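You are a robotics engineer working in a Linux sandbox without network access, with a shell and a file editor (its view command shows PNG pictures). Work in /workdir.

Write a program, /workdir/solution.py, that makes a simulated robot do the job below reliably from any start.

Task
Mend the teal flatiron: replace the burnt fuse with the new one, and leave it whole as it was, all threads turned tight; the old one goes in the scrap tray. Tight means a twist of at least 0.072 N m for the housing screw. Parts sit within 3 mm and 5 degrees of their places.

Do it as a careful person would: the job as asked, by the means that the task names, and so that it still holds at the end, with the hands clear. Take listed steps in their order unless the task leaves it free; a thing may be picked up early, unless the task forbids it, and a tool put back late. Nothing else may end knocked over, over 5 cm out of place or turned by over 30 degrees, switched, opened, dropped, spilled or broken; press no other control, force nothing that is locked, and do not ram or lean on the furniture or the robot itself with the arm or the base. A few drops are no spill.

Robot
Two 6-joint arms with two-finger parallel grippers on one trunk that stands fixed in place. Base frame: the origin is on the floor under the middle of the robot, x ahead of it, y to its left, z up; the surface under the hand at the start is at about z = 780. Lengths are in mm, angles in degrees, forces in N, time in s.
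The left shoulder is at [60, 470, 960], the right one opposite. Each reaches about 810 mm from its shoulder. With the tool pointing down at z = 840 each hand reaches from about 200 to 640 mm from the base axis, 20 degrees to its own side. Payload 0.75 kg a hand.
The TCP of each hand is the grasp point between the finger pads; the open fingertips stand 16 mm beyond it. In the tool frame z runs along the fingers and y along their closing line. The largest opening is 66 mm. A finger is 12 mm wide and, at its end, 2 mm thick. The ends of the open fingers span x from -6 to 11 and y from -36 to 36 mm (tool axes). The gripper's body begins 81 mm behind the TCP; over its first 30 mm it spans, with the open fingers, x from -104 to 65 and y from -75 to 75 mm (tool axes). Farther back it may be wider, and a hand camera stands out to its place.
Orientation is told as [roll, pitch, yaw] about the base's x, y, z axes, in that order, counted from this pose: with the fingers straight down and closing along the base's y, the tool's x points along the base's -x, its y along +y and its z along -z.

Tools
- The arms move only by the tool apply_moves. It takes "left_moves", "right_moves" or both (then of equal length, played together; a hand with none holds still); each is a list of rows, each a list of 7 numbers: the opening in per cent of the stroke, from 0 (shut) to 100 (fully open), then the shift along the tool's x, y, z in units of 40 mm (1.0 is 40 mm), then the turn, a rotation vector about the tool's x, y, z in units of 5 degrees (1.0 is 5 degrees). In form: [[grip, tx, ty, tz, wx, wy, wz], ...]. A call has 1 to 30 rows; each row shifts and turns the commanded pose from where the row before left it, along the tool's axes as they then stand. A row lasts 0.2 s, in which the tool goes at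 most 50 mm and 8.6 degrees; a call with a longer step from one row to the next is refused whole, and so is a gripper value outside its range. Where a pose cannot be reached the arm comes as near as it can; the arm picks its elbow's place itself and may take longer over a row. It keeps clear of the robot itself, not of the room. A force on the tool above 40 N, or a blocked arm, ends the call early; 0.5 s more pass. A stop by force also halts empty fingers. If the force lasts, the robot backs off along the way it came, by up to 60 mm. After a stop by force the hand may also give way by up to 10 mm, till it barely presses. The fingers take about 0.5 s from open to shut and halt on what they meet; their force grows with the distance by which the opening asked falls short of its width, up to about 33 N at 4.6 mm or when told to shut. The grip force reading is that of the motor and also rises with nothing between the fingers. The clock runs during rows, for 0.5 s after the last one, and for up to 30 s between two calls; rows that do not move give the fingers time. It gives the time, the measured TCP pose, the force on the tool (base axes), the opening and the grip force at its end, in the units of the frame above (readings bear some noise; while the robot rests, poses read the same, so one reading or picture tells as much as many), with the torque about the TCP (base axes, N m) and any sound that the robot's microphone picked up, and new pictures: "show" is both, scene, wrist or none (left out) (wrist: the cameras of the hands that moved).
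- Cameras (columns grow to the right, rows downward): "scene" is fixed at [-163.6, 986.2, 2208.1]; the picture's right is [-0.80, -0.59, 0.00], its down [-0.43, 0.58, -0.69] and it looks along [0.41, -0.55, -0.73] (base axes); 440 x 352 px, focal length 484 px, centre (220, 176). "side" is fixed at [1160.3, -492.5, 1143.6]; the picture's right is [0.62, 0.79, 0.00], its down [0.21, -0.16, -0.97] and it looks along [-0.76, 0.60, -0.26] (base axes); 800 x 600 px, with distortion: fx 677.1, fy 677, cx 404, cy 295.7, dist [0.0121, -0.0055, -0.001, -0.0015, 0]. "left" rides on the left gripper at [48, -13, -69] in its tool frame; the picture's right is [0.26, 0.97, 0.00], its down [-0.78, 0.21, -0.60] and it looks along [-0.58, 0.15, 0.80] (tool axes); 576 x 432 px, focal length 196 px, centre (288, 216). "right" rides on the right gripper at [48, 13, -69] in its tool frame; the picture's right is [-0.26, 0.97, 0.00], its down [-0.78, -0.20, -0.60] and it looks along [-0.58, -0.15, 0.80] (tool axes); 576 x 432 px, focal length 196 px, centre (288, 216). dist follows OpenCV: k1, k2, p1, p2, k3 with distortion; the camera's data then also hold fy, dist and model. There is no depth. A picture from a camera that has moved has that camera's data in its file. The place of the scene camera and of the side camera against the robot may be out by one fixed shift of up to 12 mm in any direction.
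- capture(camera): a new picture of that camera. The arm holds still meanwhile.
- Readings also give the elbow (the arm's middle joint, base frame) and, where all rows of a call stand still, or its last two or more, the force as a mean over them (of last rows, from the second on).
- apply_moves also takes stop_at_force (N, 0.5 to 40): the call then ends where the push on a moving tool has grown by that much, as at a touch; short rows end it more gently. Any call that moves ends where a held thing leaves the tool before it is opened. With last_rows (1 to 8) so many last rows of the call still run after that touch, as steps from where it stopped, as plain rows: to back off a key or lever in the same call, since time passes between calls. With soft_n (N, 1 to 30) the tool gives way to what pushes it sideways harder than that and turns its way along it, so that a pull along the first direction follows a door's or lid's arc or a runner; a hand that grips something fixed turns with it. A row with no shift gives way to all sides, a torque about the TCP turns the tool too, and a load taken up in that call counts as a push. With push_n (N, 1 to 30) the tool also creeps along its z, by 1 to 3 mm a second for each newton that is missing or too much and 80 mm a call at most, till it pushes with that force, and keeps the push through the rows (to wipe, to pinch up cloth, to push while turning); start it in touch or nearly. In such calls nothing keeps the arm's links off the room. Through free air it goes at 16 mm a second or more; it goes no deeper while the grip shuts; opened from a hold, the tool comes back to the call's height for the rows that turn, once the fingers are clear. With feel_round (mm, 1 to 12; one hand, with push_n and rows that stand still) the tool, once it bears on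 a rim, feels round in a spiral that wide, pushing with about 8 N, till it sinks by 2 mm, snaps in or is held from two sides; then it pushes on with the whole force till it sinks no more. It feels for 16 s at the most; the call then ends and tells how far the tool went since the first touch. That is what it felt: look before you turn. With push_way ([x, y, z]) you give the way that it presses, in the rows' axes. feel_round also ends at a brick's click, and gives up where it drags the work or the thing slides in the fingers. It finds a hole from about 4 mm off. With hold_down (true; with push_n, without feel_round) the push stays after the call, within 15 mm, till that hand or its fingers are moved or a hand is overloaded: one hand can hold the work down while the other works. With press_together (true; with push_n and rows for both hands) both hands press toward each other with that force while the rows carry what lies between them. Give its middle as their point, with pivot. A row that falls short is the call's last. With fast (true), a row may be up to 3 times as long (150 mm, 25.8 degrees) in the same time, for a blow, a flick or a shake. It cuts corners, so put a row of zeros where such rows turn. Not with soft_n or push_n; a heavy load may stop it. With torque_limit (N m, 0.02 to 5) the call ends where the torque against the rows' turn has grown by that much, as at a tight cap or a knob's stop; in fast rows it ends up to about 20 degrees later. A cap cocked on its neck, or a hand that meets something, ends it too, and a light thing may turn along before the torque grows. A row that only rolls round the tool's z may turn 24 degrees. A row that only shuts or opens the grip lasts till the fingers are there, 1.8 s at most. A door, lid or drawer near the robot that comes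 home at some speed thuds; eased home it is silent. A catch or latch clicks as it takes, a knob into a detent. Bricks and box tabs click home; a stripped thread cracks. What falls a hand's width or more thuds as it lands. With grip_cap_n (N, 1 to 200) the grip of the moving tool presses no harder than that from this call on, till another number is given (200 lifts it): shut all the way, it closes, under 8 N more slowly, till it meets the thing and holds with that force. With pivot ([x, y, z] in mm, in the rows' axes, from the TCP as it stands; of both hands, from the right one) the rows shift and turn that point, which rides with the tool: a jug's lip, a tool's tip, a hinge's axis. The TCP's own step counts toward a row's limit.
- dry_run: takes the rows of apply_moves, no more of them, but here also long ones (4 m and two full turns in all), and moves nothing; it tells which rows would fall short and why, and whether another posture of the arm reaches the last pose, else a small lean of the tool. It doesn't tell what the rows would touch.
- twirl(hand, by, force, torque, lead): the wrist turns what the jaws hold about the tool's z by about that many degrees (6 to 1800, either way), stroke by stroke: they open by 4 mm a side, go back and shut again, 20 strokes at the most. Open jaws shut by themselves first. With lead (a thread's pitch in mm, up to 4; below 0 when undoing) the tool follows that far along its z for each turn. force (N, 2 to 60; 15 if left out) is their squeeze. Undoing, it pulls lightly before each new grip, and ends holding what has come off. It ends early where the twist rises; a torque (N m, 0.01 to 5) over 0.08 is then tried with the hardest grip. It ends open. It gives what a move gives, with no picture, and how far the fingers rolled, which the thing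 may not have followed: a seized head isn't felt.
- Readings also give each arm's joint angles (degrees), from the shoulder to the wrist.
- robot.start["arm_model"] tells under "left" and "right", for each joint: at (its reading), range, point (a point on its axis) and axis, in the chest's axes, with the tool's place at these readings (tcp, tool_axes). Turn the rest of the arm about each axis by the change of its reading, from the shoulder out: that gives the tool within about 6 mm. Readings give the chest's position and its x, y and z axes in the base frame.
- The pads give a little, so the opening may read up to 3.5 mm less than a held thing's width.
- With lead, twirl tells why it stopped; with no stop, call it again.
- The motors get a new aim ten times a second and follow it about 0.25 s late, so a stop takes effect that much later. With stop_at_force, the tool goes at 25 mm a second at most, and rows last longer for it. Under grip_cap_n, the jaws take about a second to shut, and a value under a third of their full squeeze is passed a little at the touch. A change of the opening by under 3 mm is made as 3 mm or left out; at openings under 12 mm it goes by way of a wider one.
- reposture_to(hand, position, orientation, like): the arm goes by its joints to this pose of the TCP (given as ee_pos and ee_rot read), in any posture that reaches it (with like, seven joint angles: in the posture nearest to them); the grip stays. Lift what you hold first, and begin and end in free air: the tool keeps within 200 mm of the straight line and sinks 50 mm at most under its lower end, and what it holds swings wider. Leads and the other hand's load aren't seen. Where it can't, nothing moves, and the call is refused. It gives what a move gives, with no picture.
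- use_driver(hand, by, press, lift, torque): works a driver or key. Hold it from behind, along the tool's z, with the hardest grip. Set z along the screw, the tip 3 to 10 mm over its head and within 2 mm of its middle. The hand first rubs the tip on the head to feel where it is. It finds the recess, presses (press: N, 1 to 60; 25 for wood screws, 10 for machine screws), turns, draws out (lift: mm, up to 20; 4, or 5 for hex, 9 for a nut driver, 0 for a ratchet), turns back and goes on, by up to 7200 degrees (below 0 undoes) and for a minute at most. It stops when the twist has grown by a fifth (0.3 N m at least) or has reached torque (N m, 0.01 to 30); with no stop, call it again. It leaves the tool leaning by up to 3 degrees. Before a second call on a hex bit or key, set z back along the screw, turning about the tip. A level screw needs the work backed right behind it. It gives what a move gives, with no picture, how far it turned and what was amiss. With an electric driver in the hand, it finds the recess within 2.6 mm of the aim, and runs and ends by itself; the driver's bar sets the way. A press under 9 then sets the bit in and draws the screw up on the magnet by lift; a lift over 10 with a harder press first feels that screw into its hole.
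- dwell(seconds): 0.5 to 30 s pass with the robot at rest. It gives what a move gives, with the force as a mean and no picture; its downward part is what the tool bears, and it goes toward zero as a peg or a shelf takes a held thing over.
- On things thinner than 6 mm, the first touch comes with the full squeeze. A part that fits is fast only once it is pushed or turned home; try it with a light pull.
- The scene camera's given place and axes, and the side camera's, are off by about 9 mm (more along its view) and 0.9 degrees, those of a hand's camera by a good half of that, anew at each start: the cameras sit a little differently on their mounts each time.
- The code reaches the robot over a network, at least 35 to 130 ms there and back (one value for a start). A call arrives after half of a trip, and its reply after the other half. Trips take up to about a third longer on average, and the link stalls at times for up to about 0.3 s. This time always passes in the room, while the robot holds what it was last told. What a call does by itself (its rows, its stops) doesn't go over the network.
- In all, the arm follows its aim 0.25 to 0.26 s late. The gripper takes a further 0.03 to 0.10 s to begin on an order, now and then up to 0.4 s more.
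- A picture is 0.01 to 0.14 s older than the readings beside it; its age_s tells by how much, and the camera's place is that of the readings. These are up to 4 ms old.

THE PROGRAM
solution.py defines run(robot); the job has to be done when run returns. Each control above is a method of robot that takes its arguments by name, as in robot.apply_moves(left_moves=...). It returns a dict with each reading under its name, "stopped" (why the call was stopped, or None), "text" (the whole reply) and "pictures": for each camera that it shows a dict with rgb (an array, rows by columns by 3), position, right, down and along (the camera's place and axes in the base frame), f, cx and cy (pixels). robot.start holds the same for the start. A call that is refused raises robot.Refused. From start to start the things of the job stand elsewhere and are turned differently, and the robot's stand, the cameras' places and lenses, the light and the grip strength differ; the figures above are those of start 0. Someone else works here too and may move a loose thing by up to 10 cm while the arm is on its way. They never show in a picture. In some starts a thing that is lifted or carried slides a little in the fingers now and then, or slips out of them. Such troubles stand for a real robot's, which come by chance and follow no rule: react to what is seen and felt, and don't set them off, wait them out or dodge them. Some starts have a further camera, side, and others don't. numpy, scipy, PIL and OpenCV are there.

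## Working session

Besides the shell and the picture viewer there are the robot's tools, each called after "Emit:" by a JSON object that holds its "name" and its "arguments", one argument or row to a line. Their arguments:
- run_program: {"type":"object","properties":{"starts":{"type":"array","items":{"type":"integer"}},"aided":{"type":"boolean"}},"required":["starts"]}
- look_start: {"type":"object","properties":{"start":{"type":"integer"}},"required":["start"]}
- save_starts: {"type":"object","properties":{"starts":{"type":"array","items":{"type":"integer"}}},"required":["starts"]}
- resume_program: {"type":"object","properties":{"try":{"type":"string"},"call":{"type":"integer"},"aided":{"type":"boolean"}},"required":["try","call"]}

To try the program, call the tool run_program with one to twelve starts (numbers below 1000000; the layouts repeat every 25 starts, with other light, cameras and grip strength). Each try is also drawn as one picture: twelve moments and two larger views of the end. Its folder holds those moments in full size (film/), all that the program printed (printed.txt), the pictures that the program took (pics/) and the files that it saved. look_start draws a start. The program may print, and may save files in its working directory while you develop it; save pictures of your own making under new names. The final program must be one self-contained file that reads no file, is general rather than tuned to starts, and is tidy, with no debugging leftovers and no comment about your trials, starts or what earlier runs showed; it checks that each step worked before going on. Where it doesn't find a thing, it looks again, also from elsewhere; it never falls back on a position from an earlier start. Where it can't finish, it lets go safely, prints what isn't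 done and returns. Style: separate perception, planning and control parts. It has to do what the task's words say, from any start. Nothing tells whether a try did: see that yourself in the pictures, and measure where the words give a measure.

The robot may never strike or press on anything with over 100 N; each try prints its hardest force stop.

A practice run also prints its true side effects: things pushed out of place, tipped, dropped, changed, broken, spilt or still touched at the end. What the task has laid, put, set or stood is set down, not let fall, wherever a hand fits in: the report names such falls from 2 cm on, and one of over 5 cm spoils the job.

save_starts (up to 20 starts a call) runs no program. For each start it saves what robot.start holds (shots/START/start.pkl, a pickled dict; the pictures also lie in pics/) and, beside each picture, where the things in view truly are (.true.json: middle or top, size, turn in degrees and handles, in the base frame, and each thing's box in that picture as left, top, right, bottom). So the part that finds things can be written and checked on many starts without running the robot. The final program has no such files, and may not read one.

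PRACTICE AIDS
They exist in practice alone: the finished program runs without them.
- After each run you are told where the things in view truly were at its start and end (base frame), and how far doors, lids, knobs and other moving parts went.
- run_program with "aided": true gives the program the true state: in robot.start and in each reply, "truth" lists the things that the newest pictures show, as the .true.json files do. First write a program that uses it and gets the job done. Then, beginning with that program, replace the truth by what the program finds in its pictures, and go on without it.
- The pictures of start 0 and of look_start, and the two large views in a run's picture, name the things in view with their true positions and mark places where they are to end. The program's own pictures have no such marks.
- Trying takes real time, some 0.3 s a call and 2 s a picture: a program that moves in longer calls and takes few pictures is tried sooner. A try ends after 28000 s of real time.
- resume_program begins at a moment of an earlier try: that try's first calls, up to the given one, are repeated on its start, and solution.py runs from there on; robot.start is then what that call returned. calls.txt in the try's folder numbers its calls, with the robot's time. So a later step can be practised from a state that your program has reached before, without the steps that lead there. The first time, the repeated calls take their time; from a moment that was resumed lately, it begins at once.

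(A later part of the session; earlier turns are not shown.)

```bash
cd /workdir && ls && wc -l src/*
```

```text
__pycache__
bak
data
dev
mock
pics
runs
shots
solution.py
src
start0
v
   127 src/a_geometry.py
    43 src/b_calib.py
   189 src/c_shapes.py
   476 src/c_vision.py
   430 src/d_plan.py
   221 src/e_arm.py
   728 src/f_job.py
  2214 total
```

```bash
cd /workdir && sed -n 1,420p src/f_job.py
```

```text
class Job:
    """The steps of the repair."""

    TRIES = 8
    THREAD, PITCH = 6.15, 0.8
    STROKE_OPENING, LIGHT_GRIP, WIDE_OPENING = 13.5, 5.5, 30.0
    HEAVY, PINCH = 7.3, 2.0
    ARC = (0.25, 2.0), (0.6, 3.5), (1, 4.0), (1, 1.5)

    def __init__(self, robot):
        self.arms = [Arm(robot, side) for side in ("left", "right")]
        self.parts = iron_parts()
        whole = [SOLEPLATE, BURNT_FUSE, SKIRT, TANK, HOUSING, *HEADS.values(), NEEDLE, HEEL]
        self.bench = Bench(Thing(whole, frame((430, 60, 790)), "iron"))
        self.iron, self.tray = self.bench.iron, Thing([TRAY], np.eye(4), "scrap tray")
        self.planner = Planner(self.bench, self.arms)
        self.at_work = list(self.arms)
        self.held = self.grip = self.helper = self.fallen = None
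        self.parked = []
        self.out = dict.fromkeys(SCREWS, 0.0)

    def steps(self):
        heel, housing, tank, skirt, old, new, needle = self.parts.values()
        return [
            ("find the iron, the new fuse and the scrap tray", self.survey),
            ("take the heel rest off", lambda: self.take_off(heel, [housing, tank, skirt])),
            ("free the needle", lambda: self.free_needle(needle)),
            ("undo the nose screw", lambda: self.undo("nose")),
            ("undo the rear screw", lambda: self.undo("rear")),
            ("take the housing off", lambda: self.open_up(housing, [tank, skirt])),
            ("take the tank off", lambda: self.take_off(tank, [skirt])),
            ("take the skirt off", lambda: self.take_off(skirt, [])),
            ("put the burnt fuse in the scrap tray", lambda: self.scrap(old)),
            ("fit the new fuse", lambda: self.put_on(new)),
            ("put the skirt on", lambda: self.put_on(skirt)),
            ("put the tank on", lambda: self.put_on(tank)),
            ("put the housing on", lambda: self.put_on(housing)),
            ("turn the nose screw tight", lambda: self.do_up("nose")),
            ("turn the rear screw tight", lambda: self.do_up("rear")),
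            ("push the needle home", lambda: self.seat_needle(needle)),
            ("put the heel rest on", lambda: self.put_on(heel))]

    def run(self):
        steps = self.steps()
        try:
            while steps:
                self.attempt(steps[0][1])
                steps.pop(0)
        except (Stuck, self.arms[0].robot.Refused) as trouble:
            print("Stopped:", trouble)
            print("Not done:", "; ".join(name for name, _ in steps))
        try:
            self.let_go()
            self.use(None)
        except (Mishap, Stuck) as trouble:
            print("The hands are not at rest:", trouble)

    def attempt(self, step):
        for tries_left in range(self.TRIES)[::-1]:
            try:
                self.let_go()
                self.recover()
                return step()
            except Mishap as mishap:
                if not tries_left:
                    raise Stuck(mishap)

    # Moving

    def use(self, arm):
        """Sends the other arm to rest, unless it holds the iron."""
        for other in [other for other in self.at_work if other not in (arm, self.helper)]:
            self.travel(other, rest_pose(other))
            self.at_work.remove(other)
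        if arm and arm not in self.at_work:
            self.at_work.append(arm)

    def travel(self, arm, goal):
        carrying = self.held and self.grip.arm is arm
        path = self.planner.route(arm, goal, *((self.held, self.grip.pose) if carrying else ()))
        if path is None:
            raise Mishap("no clear way for the %s hand" % arm.side)
        self.check(arm, arm.follow(path))
        arm.resync()

    def check(self, arm, stopped=None):
        """Makes sure that a move went through and that what is carried is still there."""
        if self.held and self.grip.arm is arm:
            self.held.pose = arm.pose @ inverse(self.grip.pose)
            if arm.gap < self.grip.hold.width - 4:
                self.lost()
        if stopped:
            arm.resync()
            raise Mishap(stopped)

    def lost(self):
        part, arm = self.held, self.grip.arm
        self.held, self.fallen = None, part
        self.back_off(arm)
        raise Mishap("the %s slipped from the fingers" % part.name)

    def back_off(self, arm, height=45):
        arm.resync()
        self.check(arm, arm.line(within_reach(arm, raised(arm.pose, height)), 12))

    # Looking

    def look(self, arm, pose=None):
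        if pose is not None:
            self.use(arm)
            self.travel(arm, pose)
        view = arm.view()
        arm.gains = arm.gains * view.balance(self.bench.board, self.bench.others())
        return view

    def chart(self, arm, pose):
        """Looks from a pose with the hand wide open, and notes where the board is bare."""
        arm.opening = arm.STROKE
        view = self.look(arm, pose)
        self.bench.map.update(view, self.bench.others())
        return view

    def overviews(self, points):
        """Views from above of one point after another."""
        for point, turned in points:
            for arm in self.planner.nearest_first(point):
                pose = self.planner.overview(arm, point, turned=turned)
                if pose is not None:
                    yield self.chart(arm, pose)
                    break

    def search(self, thing, near, spread=70.0):
        """Looks for a thing round a place, and then farther and farther from it."""
        def wanted(places):
            return 1 / (1 + (np.linalg.norm(places - near, axis=1) / spread) ** 4)

        for arm, pose, point in itertools.islice(self.planner.lookouts(wanted, 170, self.at_work), 12):
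            view = self.chart(arm, pose)
            guess = thing.at(self.bench.laid(thing, point, 0))
            found = candidates([view], guess, self.bench.board, self.bench.others(thing), 170, thing.headings)
            for score, pose in found[:2]:
                if score > max(0.35, 0.8 * found[0][0]) and self.inspect(thing, pose):
                    return
        raise Stuck("the %s is nowhere to be seen" % thing.name)

    def inspect(self, thing, pose):
        """Looks from close by whether a thing lies about at a pose."""
        known, thing.pose = thing.pose, pose
        for arm, pose in self.planner.close_ups(thing, self.at_work)[:1]:
            if self.bench.seek(thing, [self.look(arm, pose)], 25, thing.headings):
                return True
        thing.pose = known
        return False

    def locate(self, thing, arm, tool, opening):
        """Looks at a thing from over the pose at which the hand is to work on it."""
        before, arm.opening = thing.pose, opening
        pose = self.planner.vantage(arm, thing, tool, opening)
        if pose is None:
            raise Mishap("no place to look from")
        view = self.look(arm, pose)
        if not (self.bench.confirm(thing, [view]) or self.bench.seek(thing, [view], 40, range(-24, 25, 8))):
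            if thing in self.parts.values():
                self.fallen = thing
            else:
                self.search(thing, thing.place)
            raise Mishap("the %s is not where it had been" % thing.name)
        if np.linalg.norm(thing.place - apply(before, thing.middle)) > 9 or abs(offset(before, thing.pose)[5]) > 7:
            raise Mishap("the %s has moved" % thing.name)

    def recover(self):
        """Finds a part that has slipped or been moved. It may be back in its seat, or lie askew."""
        part, iron = self.fallen, self.iron
        if part is None:
            return
        board = self.bench.board.pose[2, 3]
        foot = np.clip(part.pose[2, 3] + part.foot, board, board + POST_TOP)
        part.pose = self.bench.laid(part, part.place, heading(part.pose), foot)
        views = [self.chart(arm, pose) for arm, pose in self.planner.close_ups(part, self.at_work, 160)[:3]]
        seats = part.seats(iron.pose)
        if not self.bench.seek_fallen(part, views, seats):
            part.pose, part.askew = self.bench.laid(part, part.place, heading(part.pose)), False
            self.search(part, part.place)
        self.fallen = None
        self.parked = [other for other in self.parked if other is not part]
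        gaps = [np.abs(offset(part.pose, seat)) for seat in seats]
        if not part.snap and any((gap < (9, 9, 3, 2, 2, 5)).all() for gap in gaps):
            self.count_as_seated(part)
        self.bench.confirm(iron, views)

    def survey(self):
        for arm in self.arms:
            arm.resync()
        self.find_iron()
        views = [view for arm in self.at_work + [arm for arm in self.arms if arm not in self.at_work]
                 for view in self.calibrate(arm)]
        for view in views:
            self.bench.map.update(view, [self.iron])
        self.bench.loose = []
        for thing in (self.tray, self.parts["new fuse"]):
            self.search(thing, apply(self.bench.board.pose, (-200, -50, 0)), 170)
            self.bench.loose.append(thing)

    def find_iron(self):
        for x, y in ((430, 90), (430, -90), (450, 300), (450, -300), (560, 120), (560, -120), (300, 0)):
            point = np.array([x, y, 800.0])
            arm = self.planner.nearest_first(point)[0]
            self.use(arm)
            self.iron.pose = self.bench.board.pose = frame((x, y, 790))
            for radius in (220, 70):
                pose = within_reach(arm, aimed(point, 270, 22, bearing(arm, point)))
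                self.check(arm, arm.line(pose, 30))
                view = arm.view()
                view.balance(self.bench.board, [self.iron])
                if not self.bench.seek(self.iron, [view], radius, spread=Bench.UNSURE, reaches=Bench.FAR):
                    break
                point = self.iron.place * (1, 1, 0) + (0, 0, 800)
                self.iron.pose = self.bench.laid(self.iron, point, heading(self.iron.pose))
            else:
                self.bench.board.pose = self.iron.pose
                return
        raise Stuck("the iron is nowhere to be seen")

    def calibrate(self, arm):
        """Learns an arm's errors from views of the iron, the board and its own fingers."""
        first = not any(other.calibration.values.any() for other in self.arms)
        board, iron, views, found = self.bench.board, self.iron, [], []
        free = (15, 15, 8, 0.01, 0.01, 4) if first else (0.01,) * 6
        for k, pose in enumerate(self.planner.calibration_poses(arm, 8)):
            arm.opening = (66.0, 36.0, 66.0, 16.0)[k % 4]
            view, known = self.look(arm, pose), iron.pose
            if self.bench.seek(iron, [view], 50, (-6, 0, 6), Bench.UNSURE, Bench.FAR):
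                views.append(view)
                found += self.bench.sighting(iron, [view], Bench.UNSURE, reaches=(3, 2)).outlines
                iron.pose = known
                calibrate(arm.calibration, [found], [], [iron], [free], 30)
                calibrate(arm.calibration, [found], [], [iron], [free], 3)
                board.pose = iron.pose if first else board.pose
        if len(views) < 5:
            raise Mishap("too few views of the iron")
        for reach, finger_reach in ((8, 14), (6, 10), (4, 6), (3, 4), (2, 3), (2, 2)):
            outlines = [[Outline(view, thing, [other] + view.fingers).search(reach) for view in views]
                        for thing, other in ((iron, board), (board, iron))]
            fingers = [(Outline(view, view.fingers[k], [view.fingers[1 - k]]).search(finger_reach), k)
                       for view in views for k in (0, 1)]
            calibrate(arm.calibration, outlines, fingers, [iron, board], [free, free], 0.5 * finger_reach)
            if first:
                board.pose = raised(board.pose, iron.pose[2, 3] - board.pose[2, 3])
        if self.bench.sighting(iron, views, (0.01,) * 6, reaches=(2,)).quality < 0.6:
            raise Mishap("the views of the iron do not agree")
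        arm.doubt = 0.0
        return views

    # Taking and putting

    def pick(self, part, grip):
        """Grips a part where it lies or sits and lifts it clear."""
        if part in self.bench.loose:
            self.close_on(part, grip)
            height = self.planner.way_up(part)[-1, 2]
            self.held, self.grip, part.askew = part, grip, False
            return self.back_off(grip.arm, height)
        with self.steadied(grip):
            self.close_on(self.iron, grip)
            self.draw_out(part, grip)

    @contextlib.contextmanager
    def steadied(self, grip):
        """Has the other hand hold the iron down meanwhile, if the grip calls for it."""
        if grip.helper is None:
            yield
            return
        arm, tool = grip.helper
        self.locate(self.iron, arm, self.iron.pose @ tool, 20)
        tool, arm.opening = self.iron.pose @ tool, 0.0
        try:
            self.check(arm, arm.line(raised(tool, 30)))
            self.check(arm, arm.line(raised(tool, 10), 6))
            height, bears = arm.sink(tool, beyond=7, step=4, bearing=8, free=0.0)
            if not bears or abs(height) > 5:
                raise Mishap("the %s hand does not get to hold the iron" % arm.side)
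            self.helper, self.bench.hands = arm, [Thing([OTHER_HAND], arm.pose)]
            yield
        finally:
            self.helper, self.bench.hands = None, []
            self.back_off(arm)
            self.use(grip.arm)

    def draw_out(self, part, grip):
        """Lifts a gripped part out of the iron; puts it back if the iron hangs on it."""
        arm, start = grip.arm, grip.arm.pose
        part.pose = self.iron.pose
        self.iron.shapes = [shape for shape in self.iron.shapes if shape not in part.shapes]
        self.bench.loose.append(part)
        self.held, self.grip = part, grip
        self.check(arm, arm.line(raised(start, 20), 3))
        caught = BURNT_FUSE in part.shapes and not arm.popped
        if HOUSING in part.shapes:
            self.weigh_up()
            caught = np.linalg.norm(offset(grip.pose, self.grip.pose)[3:]) > 4
        for shift in self.planner.way_out(part):
            if not caught and arm.force[2] > -self.HEAVY:
                self.check(arm, arm.line(shifted(start, shift), 5))
        if caught or arm.force[2] < -self.HEAVY:
            arm.sink(start, step=5, free=0.0)
            self.leave_in_seat()
            raise Caught("the %s does not come free" % part.name)

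    def leave_in_seat(self):
        part = self.held
        self.release()
        self.count_as_seated(part)

    def count_as_seated(self, part):
        part.askew = False
        self.bench.loose.remove(part)
        self.iron.shapes += part.shapes

    def recheck(self, arm, thing):
        if not self.bench.confirm(thing, [self.look(arm)], Bench.CLOSE):
            self.back_off(arm, 25)
            raise Mishap("the %s is not where it was" % thing.name)

    def close_on(self, thing, grip):
        arm, hold = grip.arm, grip.hold
        arm.sounds = ""
        self.locate(thing, arm, thing.pose @ grip.pose, hold.opening)
        up = thing.pose[:3, 2] if thing.askew else UP
        self.check(arm, arm.line(shifted(thing.pose @ grip.pose, 30 * up)))
        self.check(arm, arm.line(shifted(thing.pose @ grip.pose, 18 * up), 6))
        self.recheck(arm, thing)
        tool = thing.pose @ grip.pose
        arm.settle(shifted(tool, 18 * up), 0.7, 3)
        height, _ = arm.sink(tool, step=6, up=up)
        if height < 2.5:
            arm.settle(tool, 0.5, 1.2, tries=4)
            arm.grip(0, 3)
            if abs(arm.gap - hold.width) < 2.5:
                return
            arm.grip(hold.opening)
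        self.back_off(arm)
        raise Mishap("the fingers did not get hold")

    def weigh_up(self):
        """Measures how the held part lies in the fingers. Returns the view."""
        part, grip = self.held, self.grip
        self.check(grip.arm)
        view = self.look(grip.arm)
        closing = np.abs(grip.pose[:3, 1])
        spread = np.r_[3 - 2.3 * closing, 2 + 4 * closing]
        for scale, reaches in ((1, (8, 5, 3, 2)), (2.5, (20, 14, 9, 5, 3, 2))):
            seen = self.bench.sighting(part, [view], spread * scale, reaches=reaches, pivot=np.array(grip.hold.touch))
            if seen.quality > 0.5:
                part.pose = seen.pose
                self.grip = grip._replace(pose=inverse(seen.pose) @ view.tool)
                break
        return view

    def release(self):
        """Opens the fingers, draws the hand up and leaves the part where the hand had it."""
        part, grip, arm = self.held, self.grip, self.grip.arm
        self.check(arm)
        self.held = None
        arm.resync()
        arm.grip(grip.hold.opening, 3)
        self.back_off(arm)

    def set_down(self, pose):
        """Stands the held part at a pose on the board or in the tray."""
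        part, arm = self.held, self.grip.arm
        self.travel(arm, within_reach(arm, raised(pose, 48) @ self.grip.pose))
        self.weigh_up()
        tool = self.tool_for(pose)
        self.check(arm, arm.line(raised(tool, 16), 8))
        height, _ = arm.sink(tool, beyond=2.0, step=5, bearing=4)
        if height > 7:
            self.back_off(arm)
            raise Mishap("the spot for the %s is taken" % part.name)
        grip = self.grip
        self.release()
        part.pose = pose
        self.locate(part, arm, tool, grip.hold.opening)

    def tool_for(self, pose):
        """The tool's pose that brings the held part to a pose, or to its place if the arm cannot turn it so."""
        tool = pose @ self.grip.pose
        if reachable(self.grip.arm, raised(tool, 15), 604):
            return tool
        touch = np.array(self.grip.hold.touch)
        return pose @ frame(touch) @ frame(rotation=self.grip.rotation) @ frame(-apply(inverse(self.grip.pose), touch))

    def let_go(self):
        """Stands what the hand still holds on the nearest free spot."""
        if self.held:
            part, grip = self.held, self.grip
            self.back_off(grip.arm, 20)
            spots = self.planner.spots(part, self.bench.others(part))
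            for pose in sorted(spots, key=lambda spot: np.linalg.norm(offset(part.pose, spot))):
                if self.planner.can_hold(grip, part, pose, self.planner.LIFT, self.planner.obstacles(part)):
                    return self.set_down(pose)
            raise Stuck("no room to set the %s down" % part.name)

    def take_off(self, part, next_parts):
        if part in self.parked:
            grip = self.any_grip(part)
            return self.locate(part, grip.arm, part.pose @ grip.pose, grip.hold.opening)
        later = [self.parts["burnt fuse"], self.parts["new fuse"]]
        move = self.planner.parking([part] + next_parts, later)
        if move:
            list(self.overviews([(apply(move.pose, part.middle), 0)]))
            move = self.planner.parking([part] + next_parts, later)
        if not move:
            list(self.overviews([(apply(self.bench.board.pose, (x, -60, 0)), 0) for x in (-250, 0, 250)]))
            raise Mishap("no room for the " + part.name)
        self.pick(part, move.grip)
        self.parked.append(part)
        self.set_down(move.pose)
```

```bash
cd /workdir && sed -n 420,730p src/f_job.py
```

```text
    def open_up(self, housing, next_parts):
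        """Takes the housing off. If a screw holds it, or it drops back, both screws are seen to again."""
        for end in () if housing in self.bench.loose else SCREWS:
            self.undo(end)
        try:
            self.take_off(housing, next_parts)
        except Mishap as mishap:
            if self.fallen or isinstance(mishap, Caught):
                self.out = dict.fromkeys(SCREWS, self.THREAD + (1.0 if self.fallen else -0.5))
            raise

    def any_grip(self, part):
        grips = self.planner.first_grips(part)
        if not grips:
            raise Stuck("the %s is out of reach" % part.name)
        return grips[0]

    def bring(self, part, goals, way):
        """Gets a part into a grip that reaches one of its goals, by way of the board if need be."""
        for _ in range(3):
            move, direct = self.planner.carry(part, goals, way)
            if move is None:
                raise Mishap("no grip takes the %s to its place" % part.name)
            self.pick(part, move.grip)
            if direct:
                return move.pose
            self.set_down(move.pose)
        raise Mishap("the %s does not get within reach" % part.name)

    def scrap(self, fuse):
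        for view in self.overviews([(self.tray.place, 0)]):
            if not self.bench.confirm(self.tray, [view], (8, 8, 0.7, 0.3, 0.3, 6)):
                self.search(self.tray, self.tray.place)
        floor = self.tray.pose[2, 3] + TRAY_FLOOR
        goals = [self.bench.laid(fuse, self.tray.place, heading(self.tray.pose) + yaw, floor) for yaw in range(0, 360, 30)]
        self.set_down(self.bring(fuse, goals, self.planner.LIFT))

    def put_on(self, part):
        if part not in self.bench.loose:
            grip = self.any_grip(part)
            return self.locate(self.iron, grip.arm, self.iron.pose @ grip.pose, grip.hold.opening)
        way = self.planner.way_out(part)
        turned = inverse(self.iron.pose) @ self.bring(part, part.seats(self.iron.pose), way)
        arm = self.grip.arm
        self.travel(arm, shifted(self.iron.pose @ turned, way[-1] + (0, 0, 6)) @ self.grip.pose)
        for gate in part.gates:
            if not any(self.insert(part, gate, turned, aside) for aside in spiral(13)):
                self.check(arm, arm.line(shifted(self.iron.pose @ turned, way[-1]) @ self.grip.pose, 5))
                raise Mishap("the %s does not go in" % part.name)
        tool = arm.pose
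        self.leave_in_seat()
        self.locate(self.iron, arm, tool, self.grip.hold.opening)

    def insert(self, part, gate, turned, aside):
        """Lowers the held part through a gate, and after the last one into its seat. Returns whether it went."""
        arm = self.grip.arm
        seen = self.bench.sighting(self.iron, [self.weigh_up()], (1.5, 1.5, 0.5, 0.2, 0.2, 1))
        if seen.quality > 0.55 and seen.count > 60:
            self.iron.pose = seen.pose
        tool = self.tool_for(shifted(self.iron.pose @ turned, aside))
        focus = apply(inverse(self.grip.pose), gate.point)
        if arm.pose[2, 3] - tool[2, 3] > gate.height + 8:
            self.check(arm, arm.line(raised(tool, gate.height + 7), 4))
        self.check(arm, arm.thread(raised(tool, gate.height), focus, np.clip(70 / part.size, 0.25, 0.8)))
        arm.sounds = ""
        if gate is part.gates[-1]:
            height, bears = arm.sink(tool, beyond=4.0, bearing=6, focus=focus)
            self.check(arm)
            went = height < 3.5 and bears and self.snap_in(arm, part.snap)
        else:
            went = not arm.sink(raised(tool, gate.height - 11), focus=focus)[1] and self.needle_hangs()
        if not went:
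            arm.resync()
            self.check(arm, arm.line(raised(tool, gate.height + 9), 4))
        return went

    def snap_in(self, arm, force):
        """Pushes what is under the hand home, if it takes a push. Returns whether it is home."""
        for more in (0, 6, 12) if force else ():
            if "snap" not in arm.sounds:
                arm.press(force + more)
        return not force or "snap" in arm.sounds

    def needle_hangs(self):
        """Whether the needle hangs in the held housing, or stands on something and is pushed up."""
        view = self.weigh_up()
        housing = Thing([HOUSING], self.held.pose)
        down, up = (Sighting([view], Thing([NEEDLE], raised(housing.pose, rise)), [housing], (1.5, 1.5, 1.5, 2, 2, 0.1))
                    for rise in (0, 9))
        return down.count < 15 or down.quality > max(up.quality, 0.4)

    # The needle

    def free_needle(self, needle):
        """Pulls the needle out of its catch and leaves it in the housing."""
        self.any_grip(needle)
        grip = next(self.planner.steadied_first(needle, self.planner.first_grips(needle)))
        arm = grip.arm
        with self.steadied(grip):
            self.close_on(self.iron, grip)
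            tool = arm.pose
            self.check(arm, arm.line(raised(tool, 12), 3))
            free = arm.popped or grip.helper is not None and arm.force[2] > -5
            arm.sink(raised(tool, 3 * free), step=5)
            arm.grip(grip.hold.opening)
            self.back_off(arm)
        if not free:
            raise Mishap("the needle does not come free")
        self.iron.shapes = [LOOSE_NEEDLE if shape is NEEDLE else shape for shape in self.iron.shapes]
        self.parts["housing"].shapes = [HOUSING, LOOSE_NEEDLE]

    def seat_needle(self, needle):
        self.iron.shapes = [NEEDLE if shape is LOOSE_NEEDLE else shape for shape in self.iron.shapes]
        grip = self.any_grip(needle)
        arm = grip.arm
        self.locate(self.iron, arm, self.iron.pose @ grip.pose, 20)
        top = apply(self.iron.pose, (NEEDLE_X, 0, NEEDLE.high[2]))
        tool = frame(top, (self.iron.pose @ grip.pose)[:3, :3]) @ frame((-PAD_X, 0, -TIP_Z))
        arm.opening = 6.0
        self.check(arm, arm.line(raised(tool, 14), 10))
        arm.settle(raised(tool, 14), 0.8, 3)
        arm.sounds = ""
        height, _ = arm.sink(tool, beyond=4.0)
        home = height < 6 and self.snap_in(arm, needle.snap)
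        self.back_off(arm)
        if not home:
            raise Mishap("the needle does not snap home")

    # The screws

    def rise(self, end):
        return self.PITCH * np.clip(self.out[end], 0, self.THREAD)

    def at_screw(self, stance, roll=0.0, ahead=0.7):
        return stance_pose(stance, self.iron.pose, roll, self.rise(stance.end), ahead)

    def stand_over(self, end):
        """Brings a hand over a screw, and stands the screw up if it leans in its hole."""
        stance = self.planner.stance(end)
        if stance is None:
            raise Stuck("the %s screw is out of reach" % end)
        arm = stance.arm
        self.iron.shapes = [shape for shape in self.iron.shapes if shape is not HEADS[end]]
        self.locate(self.iron, arm, self.at_screw(stance), self.WIDE_OPENING)
        self.check(arm, arm.line(raised(self.at_screw(stance), 26), 12))
        for _ in range(5):
            self.check(arm, arm.line(raised(self.at_screw(stance), 16), 6))
            leaning = self.sight_screw(stance)
            if leaning is None:
                arm.opening = self.STROKE_OPENING + 2
                return stance
            self.stand_up(stance, leaning)
        self.back_off(arm, 25)
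        raise Mishap("the %s screw does not stand in its hole" % end)

    def sight_screw(self, stance):
        """Corrects the iron's pose from a view of a screw. Returns how far its head leans aside, or None."""
        view = self.look(stance.arm)
        known = self.bench.confirm(self.iron, [view], Bench.CLOSE)
        place = apply(self.iron.pose, (SCREWS[stance.end], 0, DECK + 1.6 + self.rise(stance.end)))
        found = find_head(view, place)
        if found is not None and np.linalg.norm(found - place) < 3:
            self.iron.pose = shifted(self.iron.pose, found - place)
        elif not known:
            self.back_off(stance.arm, 25)
            raise Mishap("the %s screw is not where it was" % stance.end)
        elif found is not None and self.out[stance.end] > self.THREAD - 1:
            return found - place
        return None

    def stand_up(self, stance, leaning):
        """Pinches the head of a loose screw that leans in its hole, and draws it up and over the hole.

        If the closing fingers swing it round instead, it is left so for another look.
        """
        arm, upright = stance.arm, raised(self.at_screw(stance, ahead=2.5), 0.8)
        ahead = unit(upright[:3, 0] * (1, 1, 0))
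        along, across = leaning @ ahead, abs(np.cross(ahead, leaning)[2])
        start = shifted(upright, ahead * min(along, max(along - 3, 0)))
        self.check(arm, arm.line(raised(start, 12), 6))
        arm.sink(start, step=4)
        arm.settle(start, 0.6, 0.8)
        with arm.pinching(self.PINCH):
            for share, rise in self.ARC if arm.gap > 10 or across < 3 else ():
                arm.settle(shifted(start, rise * UP - share * along * ahead), 0.6, 0.7, tries=2 + 2 * (share == 1))

    def astray(self, arm, tool):
        """Whether the fingers stand too far from a screw's middle for a good grip."""
        error = offset(arm.pose, tool)
        return np.linalg.norm(error[:2]) > 1.7 or np.linalg.norm(error[3:]) > 2.5

    def ready(self, stance, tool, bearing):
        """Brings the open fingers round the screw's head and lets them touch the deck."""
        arm = stance.arm
        for _ in range(4):
            height = arm.pose[2, 3] - tool[2, 3]
            if height > 4 or self.astray(arm, tool):
                over = raised(tool, max(height, 4))
                arm.resync()
                self.check(arm, arm.line(over))
                arm.settle(over, 0.7, 2.5, tries=4)
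            height, bears = arm.sink(tool, beyond=6, step=2.5, bearing=bearing, free=0.0)
            if height > 3.3:
                break
            if bears and not self.astray(arm, tool):
                return
        self.back_off(arm, 25)
        raise Mishap("the fingers do not get round the %s screw" % stance.end)

    def roll_to(self, stance, roll):
        stance.arm.roll(roll - turn_of(inverse(self.at_screw(stance)) @ stance.arm.pose)[2], rest=0)

    def turn_screw(self, stance, goal, hard=False):
        """Strokes until a screw should be so many turns out.

        A free thread is run with a light grip, just off the deck. Hard strokes are short and bear on the deck.
        """
        arm, end, misses = stance.arm, stance.end, 0
        sense = np.sign(self.out[end] - goal)
        swing, ahead, shut = (12 * sense, 2.0, 0.0) if hard else (stance.swing * sense, 0.7, self.LIGHT_GRIP)
        self.roll_to(stance, swing)
        while sense * (self.out[end] - goal) > 0:
            tool = self.at_screw(stance, swing, ahead)
            if hard or misses or self.astray(arm, tool) or arm.pose[2, 3] - tool[2, 3] > 1.3:
                self.ready(stance, tool, 5 if hard else 3)
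            if not hard:
                arm.resync()
            for _ in range(1 if hard else 5):
                stopped = arm.strokes(3, 2 * swing, self.STROKE_OPENING, shut)
                misses = misses + 1 if stopped or not 6.5 < arm.gap < 10 else 0
                self.out[end] -= (not misses) * 6 * swing / 360 * 0.92 * np.cos(np.radians(stance.lean)) ** 2
                if misses or sense * (self.out[end] - goal) <= 0 or self.astray(arm, self.at_screw(stance, swing)):
                    break
            arm.grip(self.STROKE_OPENING, 1)
            if self.sight_screw(stance) is not None or misses > 3:
                self.back_off(arm, 25)
                raise Mishap("the fingers do not get the %s screw" % end)

    def resists(self, stance, sense):
        """Whether a screw holds out against two of three firm turns one way."""
        arm, stops = stance.arm, 0
        self.roll_to(stance, -11 * sense)
        self.ready(stance, self.at_screw(stance, -11 * sense, 2.0), 3)
        for tried in range(1, 4):
            arm.resync()
            arm.grip(0, 3)
            stops += 6.5 < arm.gap < 10 and "torque" in (arm.roll(22 * sense, torque_limit=0.02) or "")
            arm.grip(self.STROKE_OPENING, 1)
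            if 2 in (stops, tried - stops):
                break
            self.roll_to(stance, -11 * sense)
        return stops == 2

    def stands_out(self, stance, height):
        """Feels whether a screw's head reaches to a height over the deck."""
        arm, over = stance.arm, raised(self.at_screw(stance, ahead=2.0), height)
        arm.resync()
        self.check(arm, arm.line(over))
        arm.settle(over, 0.8, 0.6)
        arm.grip(self.LIGHT_GRIP, 3)
        there = arm.gap > 6.5
        arm.grip(self.STROKE_OPENING)
        return there

    def undo(self, end):
        free = self.THREAD + 1.2
        if self.out[end] >= free:
            return
        stance = self.stand_over(end)
        for _ in range(4 if self.out[end] < 1 else 0):
            self.turn_screw(stance, self.out[end] + 0.25, hard=True)
            if not self.resists(stance, -1):
                break
            self.out[end] = 0.0
        self.turn_screw(stance, free)
        out = self.stands_out(stance, 5.5)
        self.back_off(stance.arm, 25)
        if not out:
            self.out[end] = 0.0
            raise Mishap("the %s screw has not come out" % end)

    def do_up(self, end):
        self.out[end] = np.clip(self.out[end], 0, self.THREAD)
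        stance = self.stand_over(end)
        for goal in -0.3 - 0.7 * np.arange(6):
            self.turn_screw(stance, goal)
            if self.resists(stance, 1):
                break
        self.turn_screw(stance, self.out[end] - 0.45, hard=True)
        tight = self.resists(stance, 1)
        out = self.stands_out(stance, 4.5)
        self.back_off(stance.arm, 25)
        if out or not tight:
            self.out[end] = self.THREAD * out
            raise Mishap("the %s screw has not gone tight" % end)
        self.iron.shapes.append(HEADS[end])


def spiral(count):
    """Small shifts to try, the nearest first."""
    yield np.zeros(3)
    for k in range(count - 1):
        angle = 2.4 * k
        yield 0.75 * np.sqrt(k) * np.array([np.cos(angle), np.sin(angle), 0])


def run(robot):
    Job(robot).run()
```

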